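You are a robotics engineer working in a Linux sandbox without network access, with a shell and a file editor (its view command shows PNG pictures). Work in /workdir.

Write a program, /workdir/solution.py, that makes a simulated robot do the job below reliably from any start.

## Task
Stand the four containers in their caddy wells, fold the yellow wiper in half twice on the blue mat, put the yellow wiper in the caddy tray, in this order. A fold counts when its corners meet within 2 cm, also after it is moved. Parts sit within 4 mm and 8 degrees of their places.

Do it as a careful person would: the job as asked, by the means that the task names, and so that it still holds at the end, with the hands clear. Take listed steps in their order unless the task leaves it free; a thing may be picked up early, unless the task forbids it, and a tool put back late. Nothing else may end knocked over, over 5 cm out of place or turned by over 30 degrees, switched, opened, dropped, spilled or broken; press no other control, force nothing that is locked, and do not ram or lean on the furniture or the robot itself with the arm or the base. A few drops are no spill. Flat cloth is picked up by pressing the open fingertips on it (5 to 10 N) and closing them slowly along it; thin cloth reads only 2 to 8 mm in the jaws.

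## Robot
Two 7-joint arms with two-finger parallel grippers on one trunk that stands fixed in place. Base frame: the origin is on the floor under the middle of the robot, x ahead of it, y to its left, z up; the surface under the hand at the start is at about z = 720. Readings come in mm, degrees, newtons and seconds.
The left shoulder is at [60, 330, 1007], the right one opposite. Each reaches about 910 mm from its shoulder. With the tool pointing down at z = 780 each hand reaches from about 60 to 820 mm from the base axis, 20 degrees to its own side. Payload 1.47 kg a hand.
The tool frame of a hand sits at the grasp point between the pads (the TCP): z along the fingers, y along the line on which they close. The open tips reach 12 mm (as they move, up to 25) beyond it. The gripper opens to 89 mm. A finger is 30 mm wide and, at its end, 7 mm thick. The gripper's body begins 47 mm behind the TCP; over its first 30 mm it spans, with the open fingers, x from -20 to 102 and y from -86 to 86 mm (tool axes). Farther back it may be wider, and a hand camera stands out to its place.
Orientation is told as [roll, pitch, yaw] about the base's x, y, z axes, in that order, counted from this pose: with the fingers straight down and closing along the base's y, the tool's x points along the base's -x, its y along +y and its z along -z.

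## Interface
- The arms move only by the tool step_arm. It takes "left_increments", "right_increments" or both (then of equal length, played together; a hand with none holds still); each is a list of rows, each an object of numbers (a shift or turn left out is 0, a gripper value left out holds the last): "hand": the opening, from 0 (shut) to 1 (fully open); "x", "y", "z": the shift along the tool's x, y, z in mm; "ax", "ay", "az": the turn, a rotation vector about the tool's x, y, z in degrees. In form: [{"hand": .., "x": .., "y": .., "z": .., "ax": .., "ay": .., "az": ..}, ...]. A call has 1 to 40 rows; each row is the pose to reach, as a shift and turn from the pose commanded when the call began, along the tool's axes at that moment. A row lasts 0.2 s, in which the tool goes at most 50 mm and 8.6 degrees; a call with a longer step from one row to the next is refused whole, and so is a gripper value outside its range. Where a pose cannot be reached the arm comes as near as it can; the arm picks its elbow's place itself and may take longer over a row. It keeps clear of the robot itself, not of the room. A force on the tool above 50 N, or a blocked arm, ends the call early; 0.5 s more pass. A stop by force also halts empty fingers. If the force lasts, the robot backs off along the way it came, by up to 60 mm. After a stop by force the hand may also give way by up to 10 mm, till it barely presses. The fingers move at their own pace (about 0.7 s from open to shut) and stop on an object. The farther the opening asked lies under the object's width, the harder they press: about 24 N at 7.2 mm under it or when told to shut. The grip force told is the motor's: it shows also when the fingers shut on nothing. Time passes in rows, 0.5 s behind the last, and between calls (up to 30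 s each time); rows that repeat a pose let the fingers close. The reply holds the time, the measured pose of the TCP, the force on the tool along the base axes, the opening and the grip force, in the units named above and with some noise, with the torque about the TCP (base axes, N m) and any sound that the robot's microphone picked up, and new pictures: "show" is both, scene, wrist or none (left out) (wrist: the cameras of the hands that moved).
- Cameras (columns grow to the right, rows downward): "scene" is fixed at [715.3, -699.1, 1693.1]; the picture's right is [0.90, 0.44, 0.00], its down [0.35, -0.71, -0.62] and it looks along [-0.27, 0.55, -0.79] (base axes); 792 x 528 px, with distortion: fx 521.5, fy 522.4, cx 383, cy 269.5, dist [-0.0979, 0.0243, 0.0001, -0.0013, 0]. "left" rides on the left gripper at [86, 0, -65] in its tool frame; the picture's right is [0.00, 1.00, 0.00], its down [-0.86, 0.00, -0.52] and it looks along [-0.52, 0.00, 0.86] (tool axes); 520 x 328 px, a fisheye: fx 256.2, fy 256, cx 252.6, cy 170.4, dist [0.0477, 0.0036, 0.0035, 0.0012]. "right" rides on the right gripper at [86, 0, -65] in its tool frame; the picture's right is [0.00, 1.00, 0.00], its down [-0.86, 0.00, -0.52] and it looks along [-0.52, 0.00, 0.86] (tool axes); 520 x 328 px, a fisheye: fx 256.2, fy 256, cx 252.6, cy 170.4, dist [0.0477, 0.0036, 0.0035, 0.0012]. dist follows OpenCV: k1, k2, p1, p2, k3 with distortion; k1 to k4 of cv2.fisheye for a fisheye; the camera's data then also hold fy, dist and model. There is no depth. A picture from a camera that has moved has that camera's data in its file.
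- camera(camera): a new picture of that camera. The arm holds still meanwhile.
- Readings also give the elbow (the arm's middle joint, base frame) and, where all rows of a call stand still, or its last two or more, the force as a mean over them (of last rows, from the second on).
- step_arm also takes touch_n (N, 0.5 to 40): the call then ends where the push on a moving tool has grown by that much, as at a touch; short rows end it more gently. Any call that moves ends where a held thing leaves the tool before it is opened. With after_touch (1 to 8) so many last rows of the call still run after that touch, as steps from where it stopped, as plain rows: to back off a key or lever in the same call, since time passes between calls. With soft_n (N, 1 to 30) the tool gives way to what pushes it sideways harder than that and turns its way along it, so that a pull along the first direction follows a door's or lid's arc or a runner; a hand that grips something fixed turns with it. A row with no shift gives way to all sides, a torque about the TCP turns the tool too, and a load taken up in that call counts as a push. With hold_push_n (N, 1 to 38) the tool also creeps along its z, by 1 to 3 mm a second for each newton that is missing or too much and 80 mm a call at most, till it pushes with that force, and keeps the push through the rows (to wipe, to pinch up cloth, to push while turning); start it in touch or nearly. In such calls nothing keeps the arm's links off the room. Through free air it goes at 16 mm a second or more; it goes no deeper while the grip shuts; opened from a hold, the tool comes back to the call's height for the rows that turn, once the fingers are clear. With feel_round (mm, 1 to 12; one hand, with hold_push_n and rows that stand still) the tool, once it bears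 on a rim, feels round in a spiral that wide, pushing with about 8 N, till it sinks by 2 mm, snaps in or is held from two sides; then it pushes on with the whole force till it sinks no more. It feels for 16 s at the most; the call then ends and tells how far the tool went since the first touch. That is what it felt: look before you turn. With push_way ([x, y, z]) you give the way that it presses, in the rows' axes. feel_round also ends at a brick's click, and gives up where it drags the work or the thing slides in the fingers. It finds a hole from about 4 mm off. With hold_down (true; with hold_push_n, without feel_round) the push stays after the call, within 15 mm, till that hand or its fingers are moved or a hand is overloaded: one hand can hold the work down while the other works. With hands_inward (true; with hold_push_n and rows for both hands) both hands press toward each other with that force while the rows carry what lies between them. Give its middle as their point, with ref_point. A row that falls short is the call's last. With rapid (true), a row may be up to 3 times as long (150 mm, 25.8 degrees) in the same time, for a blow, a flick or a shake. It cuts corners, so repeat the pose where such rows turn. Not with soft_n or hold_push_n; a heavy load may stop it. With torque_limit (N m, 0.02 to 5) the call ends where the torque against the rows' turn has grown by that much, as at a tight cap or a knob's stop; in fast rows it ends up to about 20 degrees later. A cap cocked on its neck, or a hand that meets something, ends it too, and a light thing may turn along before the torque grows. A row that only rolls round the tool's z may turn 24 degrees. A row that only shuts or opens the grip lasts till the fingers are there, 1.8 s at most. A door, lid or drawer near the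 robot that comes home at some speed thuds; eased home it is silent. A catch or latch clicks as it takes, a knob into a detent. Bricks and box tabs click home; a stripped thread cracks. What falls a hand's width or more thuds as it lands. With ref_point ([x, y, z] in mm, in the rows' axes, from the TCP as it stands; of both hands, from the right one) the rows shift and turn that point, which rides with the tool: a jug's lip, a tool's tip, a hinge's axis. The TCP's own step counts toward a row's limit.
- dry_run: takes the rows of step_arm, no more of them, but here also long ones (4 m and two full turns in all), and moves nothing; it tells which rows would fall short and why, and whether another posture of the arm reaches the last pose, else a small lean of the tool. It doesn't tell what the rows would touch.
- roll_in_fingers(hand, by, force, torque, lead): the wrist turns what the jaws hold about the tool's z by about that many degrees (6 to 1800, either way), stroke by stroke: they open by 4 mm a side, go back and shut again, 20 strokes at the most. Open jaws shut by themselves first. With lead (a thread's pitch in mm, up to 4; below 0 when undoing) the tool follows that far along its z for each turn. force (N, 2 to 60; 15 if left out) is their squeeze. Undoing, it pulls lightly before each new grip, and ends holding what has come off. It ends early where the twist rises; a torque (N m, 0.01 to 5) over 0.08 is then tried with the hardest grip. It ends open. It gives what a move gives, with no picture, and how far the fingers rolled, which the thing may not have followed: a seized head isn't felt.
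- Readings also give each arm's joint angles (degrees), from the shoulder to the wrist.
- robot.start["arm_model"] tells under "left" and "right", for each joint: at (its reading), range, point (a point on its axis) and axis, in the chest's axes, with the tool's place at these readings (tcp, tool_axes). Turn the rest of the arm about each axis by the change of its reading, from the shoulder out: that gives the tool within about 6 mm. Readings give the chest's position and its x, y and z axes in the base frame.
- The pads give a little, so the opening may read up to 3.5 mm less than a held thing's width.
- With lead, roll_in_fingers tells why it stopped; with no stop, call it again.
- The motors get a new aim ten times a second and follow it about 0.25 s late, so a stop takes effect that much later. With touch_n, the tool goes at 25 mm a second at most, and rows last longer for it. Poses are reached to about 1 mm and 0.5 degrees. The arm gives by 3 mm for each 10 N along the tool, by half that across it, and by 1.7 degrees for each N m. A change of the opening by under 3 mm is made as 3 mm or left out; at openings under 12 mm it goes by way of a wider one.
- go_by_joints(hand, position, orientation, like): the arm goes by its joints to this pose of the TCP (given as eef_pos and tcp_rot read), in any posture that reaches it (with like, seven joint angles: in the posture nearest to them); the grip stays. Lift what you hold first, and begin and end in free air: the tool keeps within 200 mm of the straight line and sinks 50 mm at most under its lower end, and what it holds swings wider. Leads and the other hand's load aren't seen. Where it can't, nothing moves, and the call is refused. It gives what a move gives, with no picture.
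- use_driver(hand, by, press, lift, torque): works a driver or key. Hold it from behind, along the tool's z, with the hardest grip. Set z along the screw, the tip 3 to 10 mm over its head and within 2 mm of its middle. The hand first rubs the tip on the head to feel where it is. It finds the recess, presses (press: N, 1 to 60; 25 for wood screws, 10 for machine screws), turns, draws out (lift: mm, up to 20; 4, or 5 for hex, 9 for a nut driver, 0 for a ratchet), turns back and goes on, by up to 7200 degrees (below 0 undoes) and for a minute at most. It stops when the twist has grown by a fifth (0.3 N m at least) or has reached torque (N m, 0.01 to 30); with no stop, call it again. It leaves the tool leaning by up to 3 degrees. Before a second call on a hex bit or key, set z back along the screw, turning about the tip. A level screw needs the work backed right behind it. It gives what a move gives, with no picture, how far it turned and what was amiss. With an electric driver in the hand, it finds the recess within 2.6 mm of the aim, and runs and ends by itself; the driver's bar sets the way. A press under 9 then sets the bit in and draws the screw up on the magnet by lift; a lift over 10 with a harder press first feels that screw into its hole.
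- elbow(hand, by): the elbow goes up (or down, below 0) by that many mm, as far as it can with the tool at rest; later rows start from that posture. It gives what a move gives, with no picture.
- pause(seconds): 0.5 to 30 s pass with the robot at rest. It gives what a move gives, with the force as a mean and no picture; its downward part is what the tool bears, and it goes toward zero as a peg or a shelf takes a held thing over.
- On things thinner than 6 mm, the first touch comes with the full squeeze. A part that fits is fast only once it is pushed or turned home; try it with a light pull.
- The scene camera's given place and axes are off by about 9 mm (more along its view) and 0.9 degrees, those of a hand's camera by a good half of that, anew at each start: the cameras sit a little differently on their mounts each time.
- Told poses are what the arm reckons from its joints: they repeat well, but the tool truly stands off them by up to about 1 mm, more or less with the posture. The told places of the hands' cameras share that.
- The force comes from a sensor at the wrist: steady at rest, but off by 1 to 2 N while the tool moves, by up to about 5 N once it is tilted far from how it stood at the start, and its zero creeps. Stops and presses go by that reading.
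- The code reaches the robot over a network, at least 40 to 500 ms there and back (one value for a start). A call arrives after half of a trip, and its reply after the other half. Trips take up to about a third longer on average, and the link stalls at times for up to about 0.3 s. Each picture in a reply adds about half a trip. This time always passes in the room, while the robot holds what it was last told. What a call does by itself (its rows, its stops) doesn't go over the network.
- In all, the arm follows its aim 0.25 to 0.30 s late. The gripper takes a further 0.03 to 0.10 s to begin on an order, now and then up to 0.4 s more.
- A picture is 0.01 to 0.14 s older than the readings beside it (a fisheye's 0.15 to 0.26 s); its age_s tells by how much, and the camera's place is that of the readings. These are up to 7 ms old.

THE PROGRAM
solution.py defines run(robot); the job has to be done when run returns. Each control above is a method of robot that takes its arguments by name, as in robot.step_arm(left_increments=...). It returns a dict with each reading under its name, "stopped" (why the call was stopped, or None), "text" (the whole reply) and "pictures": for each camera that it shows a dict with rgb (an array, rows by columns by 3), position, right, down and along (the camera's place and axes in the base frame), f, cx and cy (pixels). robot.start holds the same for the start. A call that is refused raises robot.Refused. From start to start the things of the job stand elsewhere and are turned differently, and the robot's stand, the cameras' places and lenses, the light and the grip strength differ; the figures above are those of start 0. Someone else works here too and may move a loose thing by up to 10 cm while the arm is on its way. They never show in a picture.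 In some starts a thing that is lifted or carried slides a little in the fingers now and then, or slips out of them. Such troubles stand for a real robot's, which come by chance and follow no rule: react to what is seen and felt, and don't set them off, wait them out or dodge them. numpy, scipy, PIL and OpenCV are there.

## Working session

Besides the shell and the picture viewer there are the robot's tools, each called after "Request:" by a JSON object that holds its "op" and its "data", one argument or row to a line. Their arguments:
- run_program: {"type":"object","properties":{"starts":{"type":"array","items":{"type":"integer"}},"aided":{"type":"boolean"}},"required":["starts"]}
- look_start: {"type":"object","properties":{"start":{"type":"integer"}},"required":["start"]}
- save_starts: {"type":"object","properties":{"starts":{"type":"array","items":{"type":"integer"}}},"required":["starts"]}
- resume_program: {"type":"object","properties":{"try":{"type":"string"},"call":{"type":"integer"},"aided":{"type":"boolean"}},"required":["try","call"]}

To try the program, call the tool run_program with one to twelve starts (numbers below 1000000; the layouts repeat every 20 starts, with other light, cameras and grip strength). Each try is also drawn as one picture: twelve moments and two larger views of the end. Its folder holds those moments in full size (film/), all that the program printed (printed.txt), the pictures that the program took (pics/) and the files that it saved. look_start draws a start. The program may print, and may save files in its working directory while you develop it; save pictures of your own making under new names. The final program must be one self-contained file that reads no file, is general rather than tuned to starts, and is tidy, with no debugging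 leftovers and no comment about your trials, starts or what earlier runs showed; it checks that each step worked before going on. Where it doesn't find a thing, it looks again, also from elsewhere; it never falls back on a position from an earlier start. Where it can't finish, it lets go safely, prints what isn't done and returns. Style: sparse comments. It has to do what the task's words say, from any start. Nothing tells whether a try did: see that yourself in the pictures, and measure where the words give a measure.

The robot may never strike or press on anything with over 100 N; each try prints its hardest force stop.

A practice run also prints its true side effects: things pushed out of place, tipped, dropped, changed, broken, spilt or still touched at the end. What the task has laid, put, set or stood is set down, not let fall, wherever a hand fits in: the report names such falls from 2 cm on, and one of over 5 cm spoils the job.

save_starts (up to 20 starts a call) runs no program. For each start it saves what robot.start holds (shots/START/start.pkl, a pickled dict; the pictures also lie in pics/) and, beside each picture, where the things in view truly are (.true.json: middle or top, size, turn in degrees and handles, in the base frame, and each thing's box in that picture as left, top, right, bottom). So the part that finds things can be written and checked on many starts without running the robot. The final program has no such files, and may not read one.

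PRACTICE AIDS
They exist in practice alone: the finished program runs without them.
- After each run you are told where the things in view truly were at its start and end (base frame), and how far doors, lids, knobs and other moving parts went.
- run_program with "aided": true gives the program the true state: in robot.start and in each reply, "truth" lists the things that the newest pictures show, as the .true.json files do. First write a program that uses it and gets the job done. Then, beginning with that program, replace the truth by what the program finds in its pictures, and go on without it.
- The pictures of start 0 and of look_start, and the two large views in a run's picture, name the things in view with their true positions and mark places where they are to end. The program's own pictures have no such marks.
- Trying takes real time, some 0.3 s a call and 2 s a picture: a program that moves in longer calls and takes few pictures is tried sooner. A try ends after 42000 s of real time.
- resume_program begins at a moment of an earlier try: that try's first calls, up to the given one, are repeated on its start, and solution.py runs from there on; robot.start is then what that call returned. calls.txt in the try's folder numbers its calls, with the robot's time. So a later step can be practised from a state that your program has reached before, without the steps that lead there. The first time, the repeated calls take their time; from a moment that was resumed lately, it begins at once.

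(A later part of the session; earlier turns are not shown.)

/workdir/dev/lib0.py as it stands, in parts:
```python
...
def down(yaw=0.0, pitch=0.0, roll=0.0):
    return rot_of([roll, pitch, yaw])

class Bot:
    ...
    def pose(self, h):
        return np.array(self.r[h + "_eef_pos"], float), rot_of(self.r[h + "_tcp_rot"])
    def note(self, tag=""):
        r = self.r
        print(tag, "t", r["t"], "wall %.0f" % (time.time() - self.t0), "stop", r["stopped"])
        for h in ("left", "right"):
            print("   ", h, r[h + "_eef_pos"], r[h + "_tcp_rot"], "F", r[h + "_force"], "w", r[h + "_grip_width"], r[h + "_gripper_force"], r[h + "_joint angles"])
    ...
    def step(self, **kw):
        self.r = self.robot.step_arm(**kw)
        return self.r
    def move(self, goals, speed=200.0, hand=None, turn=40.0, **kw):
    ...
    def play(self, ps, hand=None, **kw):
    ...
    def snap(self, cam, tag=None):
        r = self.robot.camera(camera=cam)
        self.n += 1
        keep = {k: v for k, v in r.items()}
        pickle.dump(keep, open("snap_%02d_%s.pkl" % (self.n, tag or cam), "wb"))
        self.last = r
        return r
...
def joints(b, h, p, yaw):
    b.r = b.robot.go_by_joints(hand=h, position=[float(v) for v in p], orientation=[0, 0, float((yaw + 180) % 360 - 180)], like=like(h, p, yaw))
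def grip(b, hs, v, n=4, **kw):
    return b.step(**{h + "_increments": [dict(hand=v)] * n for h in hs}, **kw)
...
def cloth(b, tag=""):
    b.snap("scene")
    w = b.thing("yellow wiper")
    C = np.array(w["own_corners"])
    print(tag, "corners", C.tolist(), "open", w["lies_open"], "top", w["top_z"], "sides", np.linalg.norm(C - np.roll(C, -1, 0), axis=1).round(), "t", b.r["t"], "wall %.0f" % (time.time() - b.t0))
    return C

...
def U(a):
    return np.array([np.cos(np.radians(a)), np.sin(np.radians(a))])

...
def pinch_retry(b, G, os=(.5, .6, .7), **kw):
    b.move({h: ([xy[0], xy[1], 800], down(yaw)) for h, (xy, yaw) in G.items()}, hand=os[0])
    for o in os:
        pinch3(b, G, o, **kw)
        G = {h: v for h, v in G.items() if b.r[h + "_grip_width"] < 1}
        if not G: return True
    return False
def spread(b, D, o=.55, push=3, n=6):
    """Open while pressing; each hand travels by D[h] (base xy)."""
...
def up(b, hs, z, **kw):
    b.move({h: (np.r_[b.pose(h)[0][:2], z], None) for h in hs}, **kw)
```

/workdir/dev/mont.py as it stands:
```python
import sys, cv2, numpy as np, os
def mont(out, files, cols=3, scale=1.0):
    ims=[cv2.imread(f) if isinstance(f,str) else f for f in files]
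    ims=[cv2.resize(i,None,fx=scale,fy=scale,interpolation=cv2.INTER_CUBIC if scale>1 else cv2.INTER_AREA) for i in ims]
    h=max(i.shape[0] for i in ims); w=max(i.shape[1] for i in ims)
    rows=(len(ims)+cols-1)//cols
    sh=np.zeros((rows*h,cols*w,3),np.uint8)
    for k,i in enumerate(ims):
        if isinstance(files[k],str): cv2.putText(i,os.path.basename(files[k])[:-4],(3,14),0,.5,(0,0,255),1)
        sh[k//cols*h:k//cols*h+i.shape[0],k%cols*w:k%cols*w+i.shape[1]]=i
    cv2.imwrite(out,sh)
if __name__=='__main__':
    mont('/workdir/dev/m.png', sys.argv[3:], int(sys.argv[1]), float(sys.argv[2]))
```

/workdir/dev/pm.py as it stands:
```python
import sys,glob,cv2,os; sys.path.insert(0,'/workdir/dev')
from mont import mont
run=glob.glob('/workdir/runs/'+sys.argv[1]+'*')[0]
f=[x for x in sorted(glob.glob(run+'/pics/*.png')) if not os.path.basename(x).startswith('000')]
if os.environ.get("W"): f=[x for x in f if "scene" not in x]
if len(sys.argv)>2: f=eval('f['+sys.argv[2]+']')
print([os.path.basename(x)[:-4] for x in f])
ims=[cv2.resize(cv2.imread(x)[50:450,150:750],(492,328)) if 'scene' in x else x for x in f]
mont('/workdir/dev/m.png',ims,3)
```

View /workdir/dev/m.png

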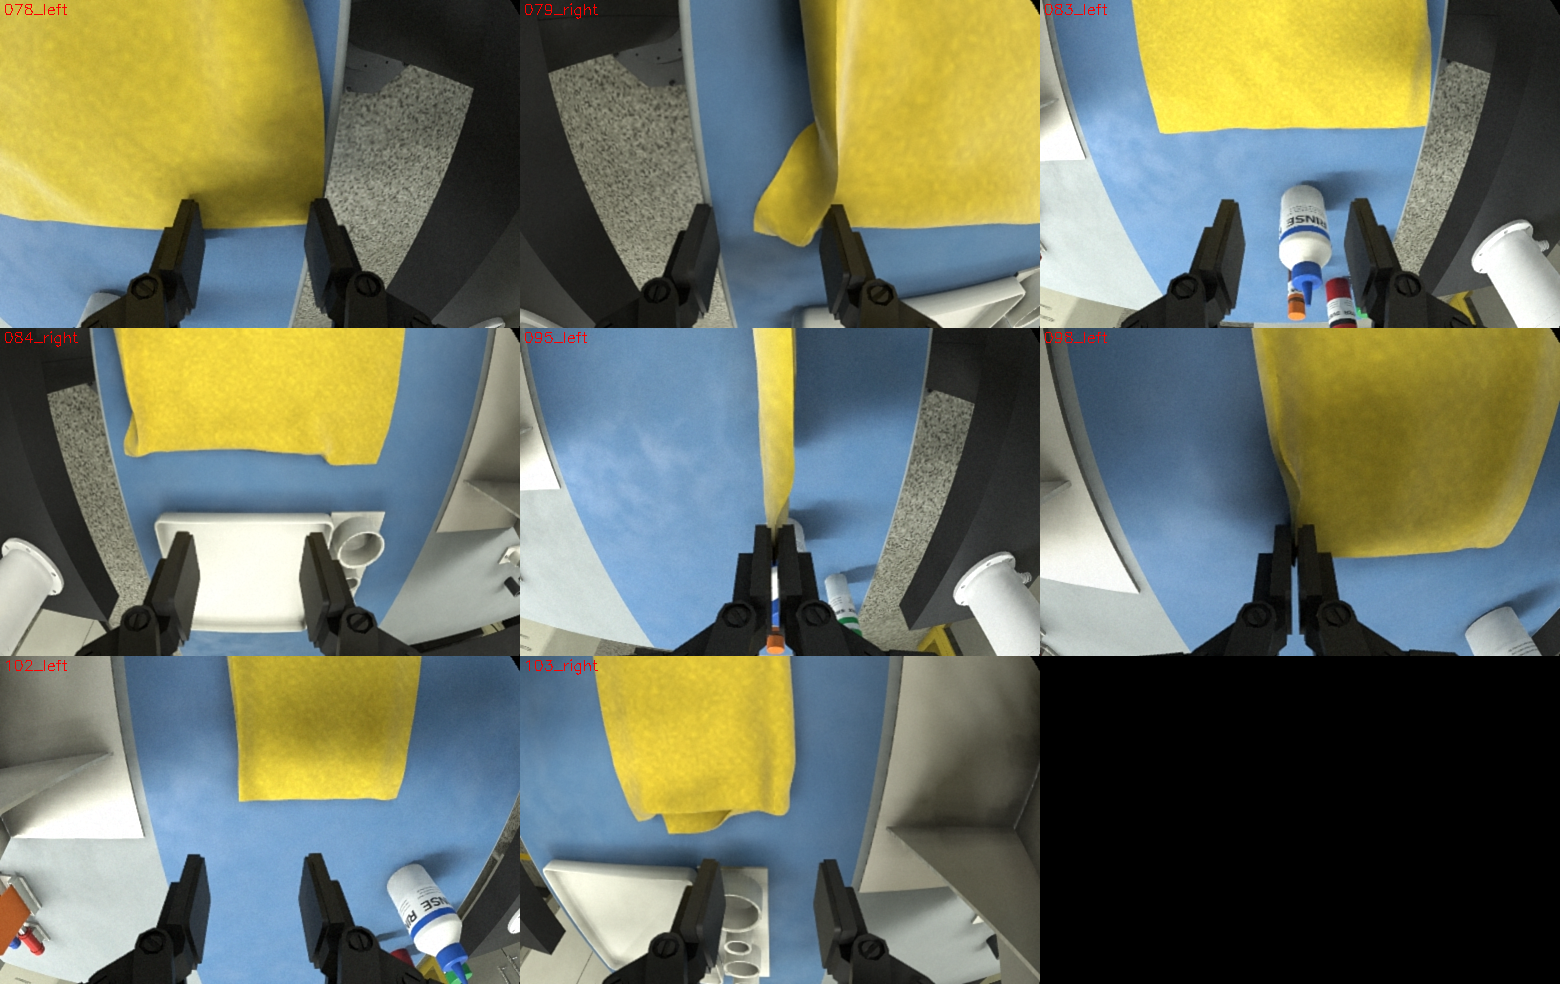

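```bash
cd /workdir; tail -1 runs/010*/calls.txt; cat > dev/e8.py <<'E'
def run(robot):
    b = Bot(robot)
    b.r = robot.pause(seconds=.5)
    C = cloth(b)[:, :2]
    h = "right"; H = [h]
    b.move({"left": ([520, 330, 980], down(90))})
    S = np.array([540, (C[0, 1] + C[1, 1] + C[2, 1] + C[3, 1]) / 4])
    b.move({h: (np.r_[S, 900], down(-5))}); b.snap(h)
    if not pinch_retry(b, {h: (S, -5)}, os=(.7, .8)): return
    cloth(b); b.snap(h)
    b.move({h: (np.r_[S, 895], down(-5))}, speed=100); b.note()
    cloth(b); b.snap(h)
    ps = {h: [(np.r_[S + [0, 0] + np.array([0, -150]) * s, 752 + 133 * min(1, (1 - s) / .9)], down(-5)) for s in np.arange(1, 13) / 12]}
    b.play(ps); b.note()
    cloth(b); b.snap(h)
    grip(b, H, .5)
    up(b, H, 880)
    b.move({h: ([540, -100, 880], down(-5))})
    cloth(b); b.snap(h)
E
cat dev/lib0.py dev/e8.py > solution.py
```

```text
82 139.0 s camera
```

Request:
{"op": "resume_program", "data": {
  "try": "010_start5",
  "call": 82,
  "aided": true
}}

```text
start 5: the program ran to its end; ended at 170 s after 23 calls; force stops 0; side effects: none; picture: runs/011_start5/film.png
truly, at the start (base frame, mm): rinse bottle middle [411.0, 227.0, 790.0], turned -65.0 degrees; swab canister middle [332.0, 317.0, 773.0], turned 1.0 degrees; duster can middle [348.0, 412.0, 782.0], turned 9.0 degrees; lens fluid vial middle [419.0, 354.0, 764.0], turned 172.0 degrees; yellow wiper middle [429.0, -39.0, 734.0], its own corners [[459.0, 0.0, 721.0], [528.0, -42.0, 733.0], [341.0, -135.0, 721.0], [395.0, 35.0, 721.0]], 30% lying open; blue mat top [480.0, -30.0, 720.0], turned -90.0 degrees; caddy tray top [420.0, -340.0, 724.0], turned -90.0 degrees; wipe-down caddy middle [456.0, -340.0, 737.0], turned -90.0 degrees
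truly, at the end (base frame, mm): rinse bottle middle [411.0, 227.0, 790.0], turned -65.0 degrees; swab canister middle [332.0, 317.0, 773.0], turned 1.0 degrees; duster can middle [348.0, 412.0, 782.0], turned 9.0 degrees; lens fluid vial middle [419.0, 354.0, 764.0], turned 172.0 degrees; yellow wiper middle [555.0, -103.0, 735.0], its own corners [[482.0, -33.0, 721.0], [590.0, 20.0, 727.0], [525.0, -124.0, 721.0], [495.0, -102.0, 721.0]], 28% lying open; blue mat top [480.0, -30.0, 720.0], turned -90.0 degrees; caddy tray top [420.0, -340.0, 724.0], turned -90.0 degrees; laser line leaflet middle [791.0, -50.0, 853.0], turned 90.0 degrees; wipe-down caddy middle [456.0, -340.0, 737.0], turned -90.0 degrees
 corners [[459.0, 121.0, 721.0], [465.0, 107.0, 721.0], [504.0, -181.0, 726.0], [472.0, -170.0, 721.0]] open 0.5 top 742.0 sides [ 15. 291.  34. 291.] t 140.4 wall 2
pinch right o 0.7 pre (6.9, 742.1) post 746.8 7.0 W 10.5 26.6 None dt 1.6 3.7 wall 37
 corners [[459.0, 101.0, 721.0], [464.0, 87.0, 721.0], [505.0, -159.0, 728.0], [476.0, -147.0, 721.0]] open 0.43 top 743.0 sides [ 15. 249.  32. 249.] t 155.9 wall 39
 t 159.1 wall 54 stop None
    left [520.4, 330.1, 979.4] [0.0, 0.1, 90.0] F [0.0, 0.2, -0.2] w 44.1 0.0 [-4.8, -2.2, 4.7, 117.3, 0.3, 64.9, -90.3]
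    right [538.1, -31.6, 890.4] [0.0, 0.0, -5.1] F [-0.2, 0.7, -0.6] w 9.9 26.0 [19.2, 22.6, 14.6, 101.0, -6.6, 57.2, -138.5]
 corners [[476.0, -7.0, 726.0], [518.0, 48.0, 729.0], [530.0, -122.0, 722.0], [476.0, -66.0, 746.0]] open 0.2 top 880.0 sides [ 69. 171.  81.  62.] t 159.1 wall 56
 t 163.8 wall 74 stop None
    left [520.3, 330.1, 979.5] [0.0, 0.1, 90.0] F [-0.1, 0.1, -0.2] w 44.1 0.0 [-4.8, -2.2, 4.7, 117.3, 0.3, 64.9, -90.3]
    right [540.0, -181.1, 752.7] [-0.1, 0.1, -4.9] F [-0.1, 0.3, -0.1] w 9.9 26.2 [8.6, 26.7, 8.6, 120.9, -7.2, 33.1, -152.8]
 corners [[476.0, -48.0, 721.0], [582.0, 9.0, 726.0], [525.0, -133.0, 721.0], [493.0, -115.0, 721.0]] open 0.26 top 772.0 sides [120. 153.  37.  69.] t 163.8 wall 75
 corners [[482.0, -33.0, 721.0], [590.0, 20.0, 727.0], [525.0, -124.0, 721.0], [495.0, -102.0, 721.0]] open 0.28 top 775.0 sides [120. 158.  37.  70.] t 169.5 wall 90
```

```bash
cd /workdir; python3 dev/pm.py 011 3:
```

```text
['119_scene', '120_right', '122_scene', '123_right', '125_scene', '126_right', '130_scene', '131_right']
```

View /workdir/dev/m.png

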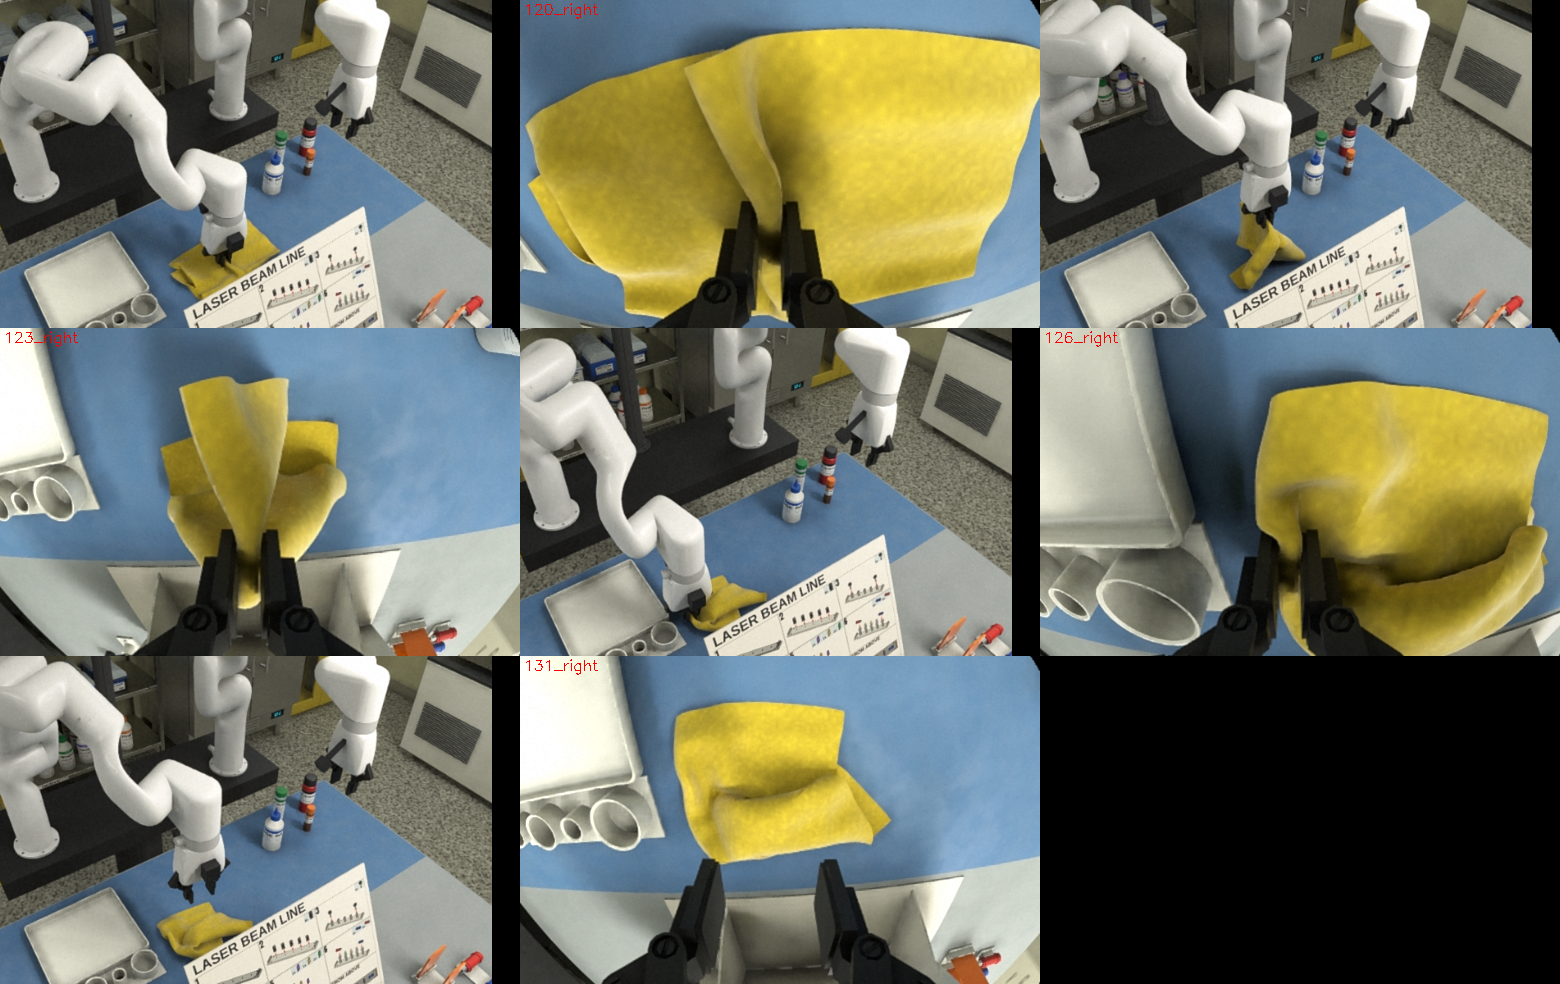

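```bash
cd /workdir; cat > dev/e9.py <<'E'
def run(robot):
    b = Bot(robot)
    joints(b, "left", [450, 120, 960], 270)
    joints(b, "right", [450, -120, 960], 90)
    m = np.array([450., 0.])
    for an in (90, 45):
        b.move({"left": (np.r_[m + U(an) * 100, 930], down(an + 180)), "right": (np.r_[m - U(an) * 100, 930], down(an))}, hand=.6)
        for d in (160, 150, 140, 130, 120, 110, 100):
            b.move({"left": (np.r_[m + U(an) * d / 2, 930], down(an + 180)), "right": (np.r_[m - U(an) * d / 2, 930], down(an))}, speed=40, touch_n=5)
            L, R = b.pose("left")[0], b.pose("right")[0]
            print(an, d, np.linalg.norm(L - R).round(1), b.r["left_force"], b.r["left_tcp_rot"], b.r["right_tcp_rot"], b.r["left_joint angles"][6], b.r["right_joint angles"][6], b.r["stopped"], [l for l in b.r["text"].split("\n") if "short" in l or "clear" in l])
            if d == 140: b.snap("scene"); b.snap("left")
            if b.r["stopped"]: break
        b.snap("scene")
E
cat dev/lib0.py dev/e9.py > solution.py
```

```text
(no output)
```

Request:
{"op": "run_program", "data": {
  "starts": [7]
}}

```text
start 7: the program ran to its end; ended at 28 s after 24 calls; force stops 0; side effects: none; picture: runs/012_start7/film.png
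truly, at the start (base frame, mm): rinse bottle middle [607.0, 231.0, 790.0], turned -11.0 degrees; swab canister middle [372.0, 426.0, 773.0], turned -63.0 degrees; duster can middle [385.0, 156.0, 782.0], turned -163.0 degrees; lens fluid vial middle [570.0, 149.0, 764.0], turned 13.0 degrees; yellow wiper middle [453.0, -56.0, 735.0], its own corners [[494.0, -26.0, 721.0], [547.0, -91.0, 743.0], [344.0, -120.0, 721.0], [435.0, 29.0, 721.0]], 31% lying open; blue mat top [480.0, -30.0, 720.0], turned -90.0 degrees; caddy tray top [420.0, -340.0, 724.0], turned -90.0 degrees; wipe-down caddy middle [456.0, -340.0, 737.0], turned -90.0 degrees
truly, at the end (base frame, mm): rinse bottle middle [607.0, 231.0, 790.0], turned -11.0 degrees; swab canister middle [372.0, 426.0, 773.0], turned -63.0 degrees; duster can middle [385.0, 156.0, 782.0], turned -163.0 degrees; lens fluid vial middle [570.0, 149.0, 764.0], turned 13.0 degrees; yellow wiper middle [453.0, -56.0, 735.0], its own corners [[494.0, -26.0, 721.0], [547.0, -91.0, 743.0], [344.0, -120.0, 721.0], [435.0, 29.0, 721.0]], 31% lying open; blue mat top [480.0, -30.0, 720.0], turned -90.0 degrees; caddy tray top [420.0, -340.0, 724.0], turned -90.0 degrees; laser line leaflet middle [791.0, -50.0, 853.0], turned 90.0 degrees; wipe-down caddy middle [456.0, -340.0, 737.0], turned -90.0 degrees
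90 160 161.0 [0.0, 0.1, 0.0] [0.1, -0.1, -90.0] [-0.1, -0.1, 89.9] 122.4 122.6 None []
90 150 150.2 [0.1, 0.1, -0.2] [-0.3, 0.1, -90.0] [-0.1, -0.1, 90.0] 122.9 123.1 None []
90 140 139.9 [0.4, -0.1, -0.1] [0.1, 0.0, -90.0] [-0.1, -0.1, 90.0] 123.6 123.4 None []
90 130 129.5 [0.3, 0.4, -0.4] [0.1, 0.0, -90.0] [0.1, 0.4, 90.0] 124.0 124.4 None []
90 120 119.4 [-0.1, 0.2, -0.3] [0.1, 0.0, -90.0] [-0.1, -0.1, 90.0] 124.5 124.5 None []
90 110 110.9 [0.2, 0.1, -0.2] [-0.4, 0.1, -89.9] [-0.1, -0.1, 90.0] 124.8 124.8 None []
90 100 109.2 [0.0, 0.1, 0.1] [-0.2, 0.0, -89.8] [0.1, -0.3, 89.9] 125.0 124.7 stopped in row 1 (left hand): the force on the tool changed by as much as was asked (hand on the other arm); the commanded pose now lies on the row's line, as far along as the tool got []
45 160 159.3 [0.5, 0.3, -0.2] [0.0, 0.0, -135.0] [0.0, 0.1, 44.8] 75.9 174.7 None []
45 150 150.8 [0.4, -0.1, -0.4] [-0.1, 0.0, -135.0] [0.0, 0.2, 44.8] 76.4 174.8 None []
45 140 139.4 [0.4, 0.2, -0.1] [0.4, 0.2, -134.9] [0.0, 0.1, 45.3] 77.3 174.2 None []
45 130 130.3 [0.1, 0.1, 0.2] [-0.1, 0.0, -134.9] [0.2, -0.2, 44.9] 77.7 174.5 None []
45 120 119.6 [0.4, 0.3, -0.1] [-0.1, 0.0, -135.0] [0.0, 0.2, 45.3] 78.2 174.3 None []
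45 110 110.7 [0.2, 0.2, -0.2] [-0.1, 0.0, -135.0] [-0.4, 0.0, 44.8] 78.8 175.4 None []
45 100 109.3 [0.3, -0.3, -0.4] [-0.1, -0.2, -134.9] [-0.1, -0.2, 45.1] 78.7 174.8 stopped in row 1 (left hand): the force on the tool changed by as much as was asked (hand on the other arm); the commanded pose now lies on the row's line, as far along as the tool got []
```

```bash
cd /workdir; cat runs/012*/printed.txt | cut -c1-330; python3 dev/pm.py 012
```

```text
90 160 161.0 [0.0, 0.1, 0.0] [0.1, -0.1, -90.0] [-0.1, -0.1, 89.9] 122.4 122.6 None []
90 150 150.2 [0.1, 0.1, -0.2] [-0.3, 0.1, -90.0] [-0.1, -0.1, 90.0] 122.9 123.1 None []
90 140 139.9 [0.4, -0.1, -0.1] [0.1, 0.0, -90.0] [-0.1, -0.1, 90.0] 123.6 123.4 None []
90 130 129.5 [0.3, 0.4, -0.4] [0.1, 0.0, -90.0] [0.1, 0.4, 90.0] 124.0 124.4 None []
90 120 119.4 [-0.1, 0.2, -0.3] [0.1, 0.0, -90.0] [-0.1, -0.1, 90.0] 124.5 124.5 None []
90 110 110.9 [0.2, 0.1, -0.2] [-0.4, 0.1, -89.9] [-0.1, -0.1, 90.0] 124.8 124.8 None []
90 100 109.2 [0.0, 0.1, 0.1] [-0.2, 0.0, -89.8] [0.1, -0.3, 89.9] 125.0 124.7 stopped in row 1 (left hand): the force on the tool changed by as much as was asked (hand on the other arm); the commanded pose now lies on the row's line, as far along as the tool got []
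45 160 159.3 [0.5, 0.3, -0.2] [0.0, 0.0, -135.0] [0.0, 0.1, 44.8] 75.9 174.7 None []
45 150 150.8 [0.4, -0.1, -0.4] [-0.1, 0.0, -135.0] [0.0, 0.2, 44.8] 76.4 174.8 None []
45 140 139.4 [0.4, 0.2, -0.1] [0.4, 0.2, -134.9] [0.0, 0.1, 45.3] 77.3 174.2 None []
45 130 130.3 [0.1, 0.1, 0.2] [-0.1, 0.0, -134.9] [0.2, -0.2, 44.9] 77.7 174.5 None []
45 120 119.6 [0.4, 0.3, -0.1] [-0.1, 0.0, -135.0] [0.0, 0.2, 45.3] 78.2 174.3 None []
45 110 110.7 [0.2, 0.2, -0.2] [-0.1, 0.0, -135.0] [-0.4, 0.0, 44.8] 78.8 175.4 None []
45 100 109.3 [0.3, -0.3, -0.4] [-0.1, -0.2, -134.9] [-0.1, -0.2, 45.1] 78.7 174.8 stopped in row 1 (left hand): the force on the tool changed by as much as was asked (hand on the other arm); the commanded pose now lies on the row's line, as far along as the tool got []
['009_scene', '010_left', '015_scene', '020_scene', '021_left', '026_scene']
```

View /workdir/dev/m.png

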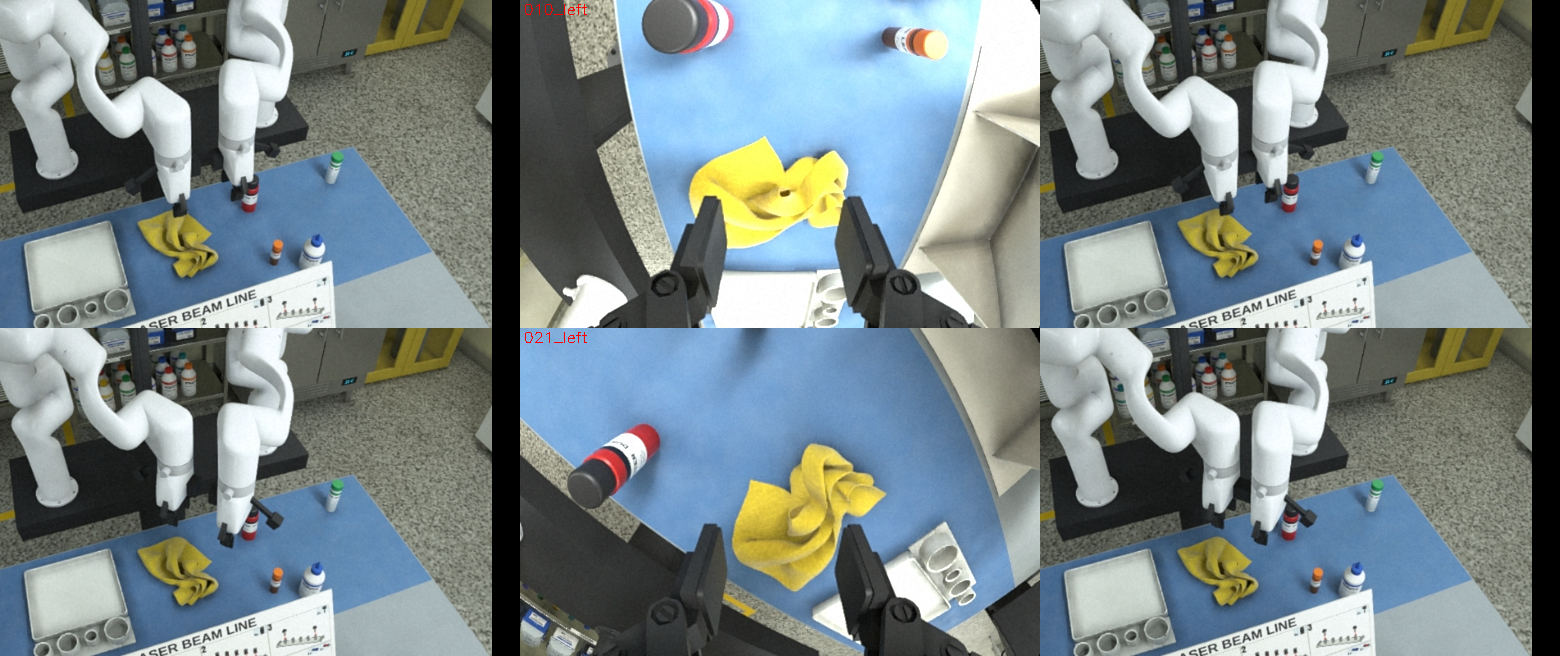

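```bash
cd /workdir; sed -n 52,64p runs/010*/calls.txt | tr '\n' ';'; cat >> dev/lib0.py <<'E'
H2 = ["left", "right"]
def pair(m, an, d, z, out=False):
    k = 180 if out else 0
    return {"left": (np.r_[m + U(an) * d / 2, z], down(an + k)), "right": (np.r_[m - U(an) * d / 2, z], down(an + 180 + k))}
def sweep(b, a, c, n, out=False, zf=None):
    ps = {h: [] for h in H2}
    for s in np.arange(1, n + 1) / n:
        v = [np.array(x) + (np.array(y) - np.array(x)) * s for x, y in zip(a, c)]
        if zf: v[3] = a[3] + (c[3] - a[3]) * zf(s)
        for h, q in pair(*v, out).items(): ps[h].append(q)
    b.play(ps)
    return c
def state(b):
    L, R = b.pose("left")[0], b.pose("right")[0]
    v = (L - R)[:2]
    return [(L + R)[:2] / 2, np.degrees(np.arctan2(v[1], v[0])), np.linalg.norm(v), (L[2] + R[2]) / 2]
def stretch(b, out=False, step=3, limit=1.2, n=12):
    m, an, d, z = state(b)
    for k in range(n):
        b.move(pair(m, an, d + 2 * step * (k + 1), z, out), speed=50)
        T = (np.array(b.r["right_force"][:2]) - b.r["left_force"][:2]) @ U(an) / 2
        if T > limit: break
    print("stretch", state(b), "T", T)
def unit(v): return v / np.linalg.norm(v)
def ang(v): return np.degrees(np.arctan2(v[1], v[0]))
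E
cat > dev/e10.py <<'E'
def run(robot):
    b = Bot(robot)
    b.r = robot.pause(seconds=.5)
    C = cloth(b)[:, :2]
    e = unit(C[1] - C[2]); an = ang(e); n = U(an + 90)
    G = {"left": (C[1] - e * 14 + n * 27, an), "right": (C[2] + e * 14 + n * 27, an + 180)}
    b.move({h: (np.r_[xy, 850], down(y)) for h, (xy, y) in G.items()})
    if not pinch_retry(b, G): return
    s = state(b)
    sweep(b, s, [np.array([400, -10]), 90, s[2] - 4, 1060], 12)
    stretch(b)
    cloth(b); b.snap("left")
    s = state(b); s[2] -= 3
    s = sweep(b, s, [np.array([310, -10]), 90, s[2], 1040], 5)
    sweep(b, s, [np.array([620, -10]), 90, s[2], 752], 16, zf=lambda t: min(1, t / .92))
    cloth(b)
    spread(b, {"left": [24, 0], "right": [24, 0]})
    up(b, H2, 830)
    cloth(b)
    b.move({"left": ([480, 30, 1050], down(90)), "right": ([400, -330, 950], down(-90))}, hand=1)
    b.snap("left")
E
cat dev/lib0.py dev/e10.py > solution.py
```

```text
52 97.8 s step_arm;53 101.8 s step_arm;54 103.0 s pause;55 103.3 s camera;56 105.3 s step_arm;57 107.3 s step_arm;58 107.5 s camera;59 107.9 s camera;60 108.3 s camera;61 109.9 s step_arm;62 110.2 s camera;63 112.7 s step_arm;64 113.0 s camera;
```

Request:
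{"op": "resume_program", "data": {
  "try": "010_start5",
  "call": 61,
  "aided": true
}}

```text
start 5: the program ran to its end; ended at 148 s after 22 calls; force stops 0; side effects: none; picture: runs/013_start5/film.png
truly, at the start (base frame, mm): rinse bottle middle [411.0, 227.0, 790.0], turned -65.0 degrees; swab canister middle [332.0, 317.0, 773.0], turned 1.0 degrees; duster can middle [348.0, 412.0, 782.0], turned 9.0 degrees; lens fluid vial middle [419.0, 354.0, 764.0], turned 172.0 degrees; yellow wiper middle [429.0, -39.0, 734.0], its own corners [[459.0, 0.0, 721.0], [528.0, -42.0, 733.0], [341.0, -135.0, 721.0], [395.0, 35.0, 721.0]], 30% lying open; blue mat top [480.0, -30.0, 720.0], turned -90.0 degrees; caddy tray top [420.0, -340.0, 724.0], turned -90.0 degrees; wipe-down caddy middle [456.0, -340.0, 737.0], turned -90.0 degrees
truly, at the end (base frame, mm): rinse bottle middle [411.0, 227.0, 790.0], turned -65.0 degrees; swab canister middle [332.0, 317.0, 773.0], turned 1.0 degrees; duster can middle [348.0, 412.0, 782.0], turned 9.0 degrees; lens fluid vial middle [419.0, 354.0, 764.0], turned 172.0 degrees; yellow wiper middle [511.0, -10.0, 722.0], its own corners [[368.0, 138.0, 721.0], [606.0, 135.0, 722.0], [607.0, -158.0, 721.0], [376.0, -155.0, 723.0]], 89% lying open; blue mat top [480.0, -30.0, 720.0], turned -90.0 degrees; caddy tray top [420.0, -340.0, 724.0], turned -90.0 degrees; wipe-down caddy middle [456.0, -340.0, 737.0], turned -90.0 degrees; laser line leaflet middle [791.0, -50.0, 853.0], turned 90.0 degrees
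 corners [[275.0, 126.0, 721.0], [569.0, 131.0, 721.0], [566.0, -160.0, 721.0], [292.0, -150.0, 721.0]] open 0.89 top 745.0 sides [294. 291. 274. 277.] t 111.2 wall 2
pinch left o 0.5 pre (7.9, 745.0) post 746.5 6.8 W 2.7 12.3 None dt 1.5 7.6 wall 51
pinch right o 0.5 pre (8.1, 744.6) post 745.9 7.3 W 2.7 6.6 None dt 1.5 7.6 wall 51
stretch [array([399.05,  -8.05]), np.float64(89.63777788201351), np.float64(268.9053736911927), np.float64(1055.55)] T 1.3003004912773228
 corners [[392.0, 139.0, 777.0], [402.0, 140.0, 1016.0], [400.0, -157.0, 1015.0], [406.0, -150.0, 781.0]] open 0.07 top 1044.0 sides [239. 297. 234. 289.] t 131.2 wall 78
 corners [[368.0, 138.0, 721.0], [608.0, 135.0, 721.0], [611.0, -156.0, 721.0], [376.0, -155.0, 723.0]] open 0.86 top 742.0 sides [240. 291. 235. 293.] t 137.7 wall 114
spread left [643.5, 122.1, 745.9] [0.0, -0.1, 0.2] 49.2
spread right [643.9, -141.3, 745.1] [-0.4, 0.3, 1.1] 49.2
 corners [[368.0, 138.0, 721.0], [606.0, 135.0, 722.0], [607.0, -158.0, 721.0], [376.0, -155.0, 723.0]] open 0.89 top 735.0 sides [238. 293. 231. 293.] t 144.1 wall 145
```

```bash
cd /workdir; python3 dev/pm.py 013 -6:
```

```text
['085_scene', '097_scene', '098_left', '101_scene', '105_scene', '107_left']
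```

View /workdir/dev/m.png

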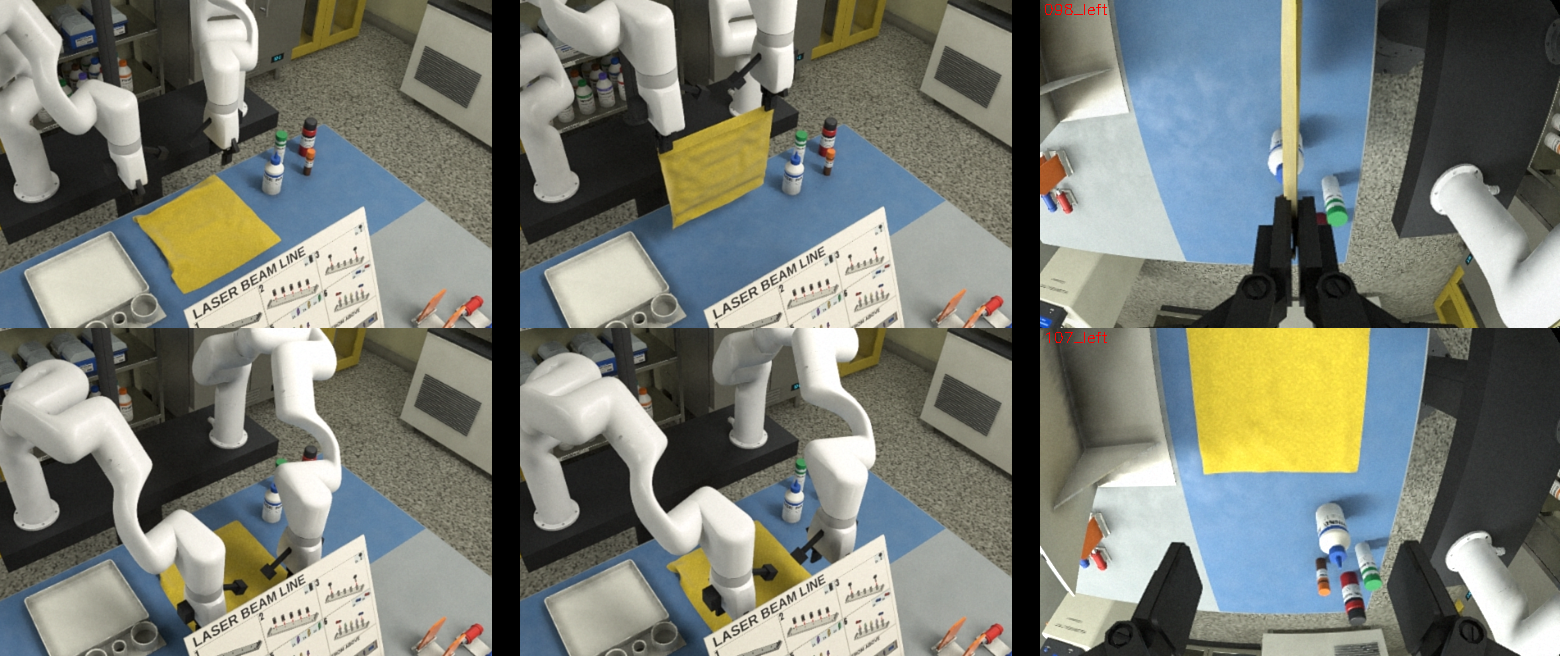

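```bash
cd /workdir; grep -n -E " 13[01]\.[0-9] s" runs/013*/calls.txt | tr '\n' ';'; cat > dev/e11.py <<'E'
def foldlay(b, G, m_end, an_end, dirn, out, o, half=146):
    b.move({h: (np.r_[xy, 830], down(y)) for h, (xy, y) in G.items()})
    if not pinch_retry(b, G, os=o): return False
    cloth(b, "pinched")
    s = state(b)
    s = sweep(b, s, [s[0], s[1], s[2], 745 + half + 12], 8, out)
    u = U(an_end + 90) * dirn
    s = sweep(b, s, [m_end - u * 165, an_end, s[2], s[3]], max(6, int(abs(an_end - s[1]) / 5)), out)
    cloth(b, "hanging")
    sweep(b, s, [m_end, an_end, s[2], 754], 14, out, zf=lambda t: min(1, t / .95))
    cloth(b, "laid")
    grip(b, H2, .4)
    up(b, H2, 860)
    return cloth(b, "free")[:, :2]
def run(robot):
    b = Bot(robot)
    b.r = robot.pause(seconds=.5)
    s = state(b); s[2] -= 3
    s = sweep(b, s, [np.array([300, -10]), 90, s[2], 1040], 5)
    s = sweep(b, s, [np.array([590, -10]), 90, s[2], 772], 16, zf=lambda t: min(1, t / .92))
    s = sweep(b, s, [np.array([570, -10]), 90, s[2], 749], 4)
    cloth(b)
    spread(b, {"left": [40, 0], "right": [40, 0]})
    up(b, H2, 830)
    C = cloth(b, "flat")[:, :2]
    L, R = (C[0] + C[1]) / 2, (C[2] + C[3]) / 2
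    an = ang(L - R); e = U(an)
    C = foldlay(b, {"left": (L - 14 * e, an), "right": (R + 14 * e, an + 180)}, np.array([470, 70]), 20, 1, False, (.55, .65))
    b.move({"left": ([600, 200, 950], down(20)), "right": ([380, -100, 950], down(-160))})
    b.snap("right")
E
cat dev/lib0.py dev/e11.py > solution.py
```

```text
71:71 130.2 s step_arm;72:72 131.2 s step_arm;73:73 131.5 s camera;74:74 131.8 s camera;
```

Request:
{"op": "resume_program", "data": {
  "try": "013_start5",
  "call": 72,
  "aided": true
}}

```text
start 5: the program ran to its end; ended at 177 s after 26 calls; force stops 0; side effects: none; picture: runs/014_start5/film.png
truly, at the start (base frame, mm): rinse bottle middle [411.0, 227.0, 790.0], turned -65.0 degrees; swab canister middle [332.0, 317.0, 773.0], turned 1.0 degrees; duster can middle [348.0, 412.0, 782.0], turned 9.0 degrees; lens fluid vial middle [419.0, 354.0, 764.0], turned 172.0 degrees; yellow wiper middle [429.0, -39.0, 734.0], its own corners [[459.0, 0.0, 721.0], [528.0, -42.0, 733.0], [341.0, -135.0, 721.0], [395.0, 35.0, 721.0]], 30% lying open; blue mat top [480.0, -30.0, 720.0], turned -90.0 degrees; caddy tray top [420.0, -340.0, 724.0], turned -90.0 degrees; wipe-down caddy middle [456.0, -340.0, 737.0], turned -90.0 degrees
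truly, at the end (base frame, mm): rinse bottle middle [411.0, 227.0, 790.0], turned -65.0 degrees; swab canister middle [332.0, 317.0, 773.0], turned 1.0 degrees; duster can middle [348.0, 412.0, 782.0], turned 9.0 degrees; lens fluid vial middle [419.0, 354.0, 764.0], turned 172.0 degrees; yellow wiper middle [487.0, 13.0, 724.0], its own corners [[640.0, 29.0, 721.0], [637.0, 5.0, 721.0], [373.0, -125.0, 721.0], [363.0, -68.0, 721.0]], 57% lying open; blue mat top [480.0, -30.0, 720.0], turned -90.0 degrees; caddy tray top [420.0, -340.0, 724.0], turned -90.0 degrees; wipe-down caddy middle [456.0, -340.0, 737.0], turned -90.0 degrees; laser line leaflet middle [791.0, -50.0, 853.0], turned 90.0 degrees; beam shield middle [920.0, 255.0, 775.0], turned 180.0 degrees; beam shield middle [970.0, 255.0, 775.0], turned 180.0 degrees; laser tube middle [968.0, 351.0, 745.0], turned -90.0 degrees
 corners [[345.0, 136.0, 721.0], [585.0, 136.0, 722.0], [585.0, -157.0, 722.0], [356.0, -157.0, 722.0]] open 0.81 top 742.0 sides [240. 293. 229. 293.] t 139.9 wall 51
spread left [610.4, 122.8, 746.5] [0.2, 0.0, 0.3] 48.3
spread right [609.9, -143.6, 745.9] [-0.3, 0.2, 1.1] 48.9
flat corners [[405.0, 135.0, 721.0], [641.0, 136.0, 724.0], [648.0, -157.0, 728.0], [415.0, -158.0, 723.0]] open 0.81 top 735.0 sides [236. 293. 233. 293.] t 145.8 wall 87
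pinch left o 0.55 pre (6.8, 744.5) post 746.2 6.8 W 2.7 9.4 None dt 1.6 7.9 wall 138
pinch right o 0.55 pre (7.9, 744.2) post 746.3 5.8 W 10.8 28.0 None dt 1.6 7.9 wall 138
pinched corners [[425.0, 136.0, 721.0], [625.0, 135.0, 724.0], [630.0, -159.0, 728.0], [436.0, -158.0, 723.0]] open 0.7 top 743.0 sides [200. 294. 194. 294.] t 160.4 wall 140
hanging corners [[666.0, -32.0, 775.0], [653.0, -28.0, 724.0], [380.0, -141.0, 730.0], [389.0, -130.0, 776.0]] open 0.11 top 892.0 sides [ 53. 296.  48. 294.] t 166.9 wall 175
laid corners [[640.0, 29.0, 721.0], [637.0, 5.0, 721.0], [373.0, -125.0, 721.0], [363.0, -67.0, 721.0]] open 0.54 top 746.0 sides [ 24. 294.  59. 293.] t 170.8 wall 199
free corners [[640.0, 29.0, 721.0], [637.0, 5.0, 721.0], [373.0, -125.0, 721.0], [363.0, -68.0, 721.0]] open 0.57 top 746.0 sides [ 24. 294.  58. 293.] t 174.5 wall 212
```

```bash
cd /workdir; tail -1 runs/014*/calls.txt; python3 dev/pm.py 014 -6:
```

```text
98 176.8 s camera
['107_scene', '115_scene', '118_scene', '120_scene', '123_scene', '125_right']
```

View /workdir/dev/m.png

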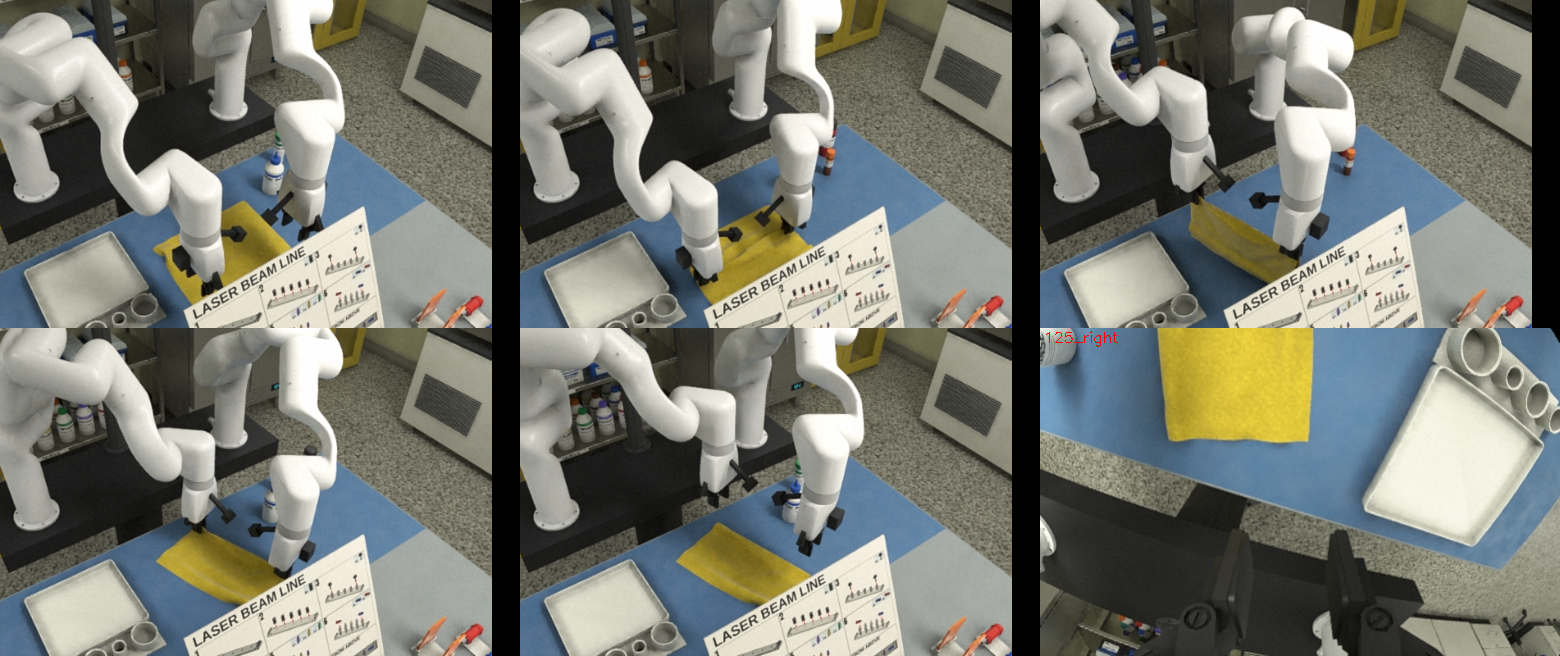

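```bash
cd /workdir; cat >> dev/lib0.py <<'E'
def pairy(m, an, d, z, k):
    return {"left": (np.r_[m + U(an) * d / 2, z], down(an + k[0])), "right": (np.r_[m - U(an) * d / 2, z], down(an + k[1]))}
def sweepy(b, a, c, n, k, zf=None):
    ps = {h: [] for h in H2}
    for s in np.arange(1, n + 1) / n:
        v = [np.array(x) + (np.array(y) - np.array(x)) * s for x, y in zip(a, c)]
        if zf: v[3] = a[3] + (c[3] - a[3]) * zf(s)
        for h, q in pairy(*v, k).items(): ps[h].append(q)
    b.play(ps)
    return c
def stretchy(b, k, step=3, limit=1.0, n=12):
    m, an, d, z = state(b)
    for i in range(n):
        b.move(pairy(m, an, d + 2 * step * (i + 1), z, k), speed=50)
        T = (np.array(b.r["right_force"][:2]) - b.r["left_force"][:2]) @ U(an) / 2
        if T > limit: break
    print("stretch", np.round(state(b)[2], 1), "T", T)
def tips(b, C, idx, D):
    for h, i in zip(H2, idx):
        p = b.pose(h)[0]
        print("   tip", h, "out %.0f" % ((C[i][:2] - p[:2]) @ D[h]), "below %.0f" % (p[2] - 24 - C[i][2]))
def pinch4(b, G, o=.5, push=7, step=.1, low=.15, settle=4, zs=750):
    b.move({h: ([xy[0], xy[1], 775], down(yaw)) for h, (xy, yaw) in G.items()}, hand=o)
    b.move({h: ([xy[0], xy[1], zs], down(yaw)) for h, (xy, yaw) in G.items()}, speed=100)
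    t1 = b.r["t"]
    ramp = [float(v) for v in np.arange(o - step, low, -step)]
    b.step(**{h + "_increments": [dict(hand=o)] * settle + [dict(hand=v) for v in ramp] + [dict(hand=0)] for h in G}, hold_push_n=push)
    for h in G:
        print("pinch", h, "o", o, "post", b.r[h + "_eef_pos"][2], b.r[h + "_force"][2], "W", b.r[h + "_grip_width"], b.r[h + "_gripper_force"], b.r["stopped"], "dt %.1f" % (b.r["t"] - t1), "wall %.0f" % (time.time() - b.t0))
def pinch_retry(b, G, os=(.5, .6, .7), **kw):
    b.move({h: ([xy[0], xy[1], 800], down(yaw)) for h, (xy, yaw) in G.items()}, hand=os[0])
    for o in os:
        pinch4(b, G, o, **kw)
        G = {h: v for h, v in G.items() if b.r[h + "_grip_width"] < 1}
        if not G: return True
    return False
E
cat > dev/e12.py <<'E'
def run(robot):
    b = Bot(robot)
    b.r = robot.pause(seconds=.5)
    C = cloth(b)[:, :2]
    for rnd in range(3):
        far = rnd % 2 == 0
        idx = (1, 2) if far else (0, 3)
        sg = 1 if far else -1
        an = ang(C[idx[0]] - C[idx[1]])
        k = (45 * sg, 180 - 45 * sg)
        D = {"left": U(an - 45 * sg), "right": U(an - 135 * sg)}
        G = {h: (C[i] - D[h] * 36, an + kk) for h, i, kk in zip(H2, idx, k)}
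        b.move({h: (np.r_[xy, 850], down(y)) for h, (xy, y) in G.items()})
        if not pinch_retry(b, G): return
        tips(b, cloth(b, "pinched"), idx, D)
        s = state(b)
        x0, x1 = (320, 600) if far else (630, 340)
        sweepy(b, s, [np.array([x0 + 60 * sg, -10]), 90, s[2] - 4, 1055], 10, k)
        stretchy(b, k)
        D = {"left": U(90 - 45 * sg), "right": U(90 - 135 * sg)}
        tips(b, cloth(b, "hang"), idx, D)
        s = state(b); s[2] -= 4
        s = sweepy(b, s, [np.array([x0, -10]), 90, s[2], 1035], 4, k)
        s = sweepy(b, s, [np.array([x1, -10]), 90, s[2], 775], 16, k, zf=lambda t: min(1, t / .92))
        s = sweepy(b, s, [np.array([x1 + 3 * sg, -10]), 90, s[2], 749], 3, k)
        tips(b, cloth(b, "laid"), idx, D)
        spread(b, {h: D[h] * 24 for h in H2})
        up(b, H2, 880)
        C = cloth(b, "flat")[:, :2]
        b.snap("left"); b.snap("right")
E
cat dev/lib0.py dev/e12.py > solution.py
```

```text
(no output)
```

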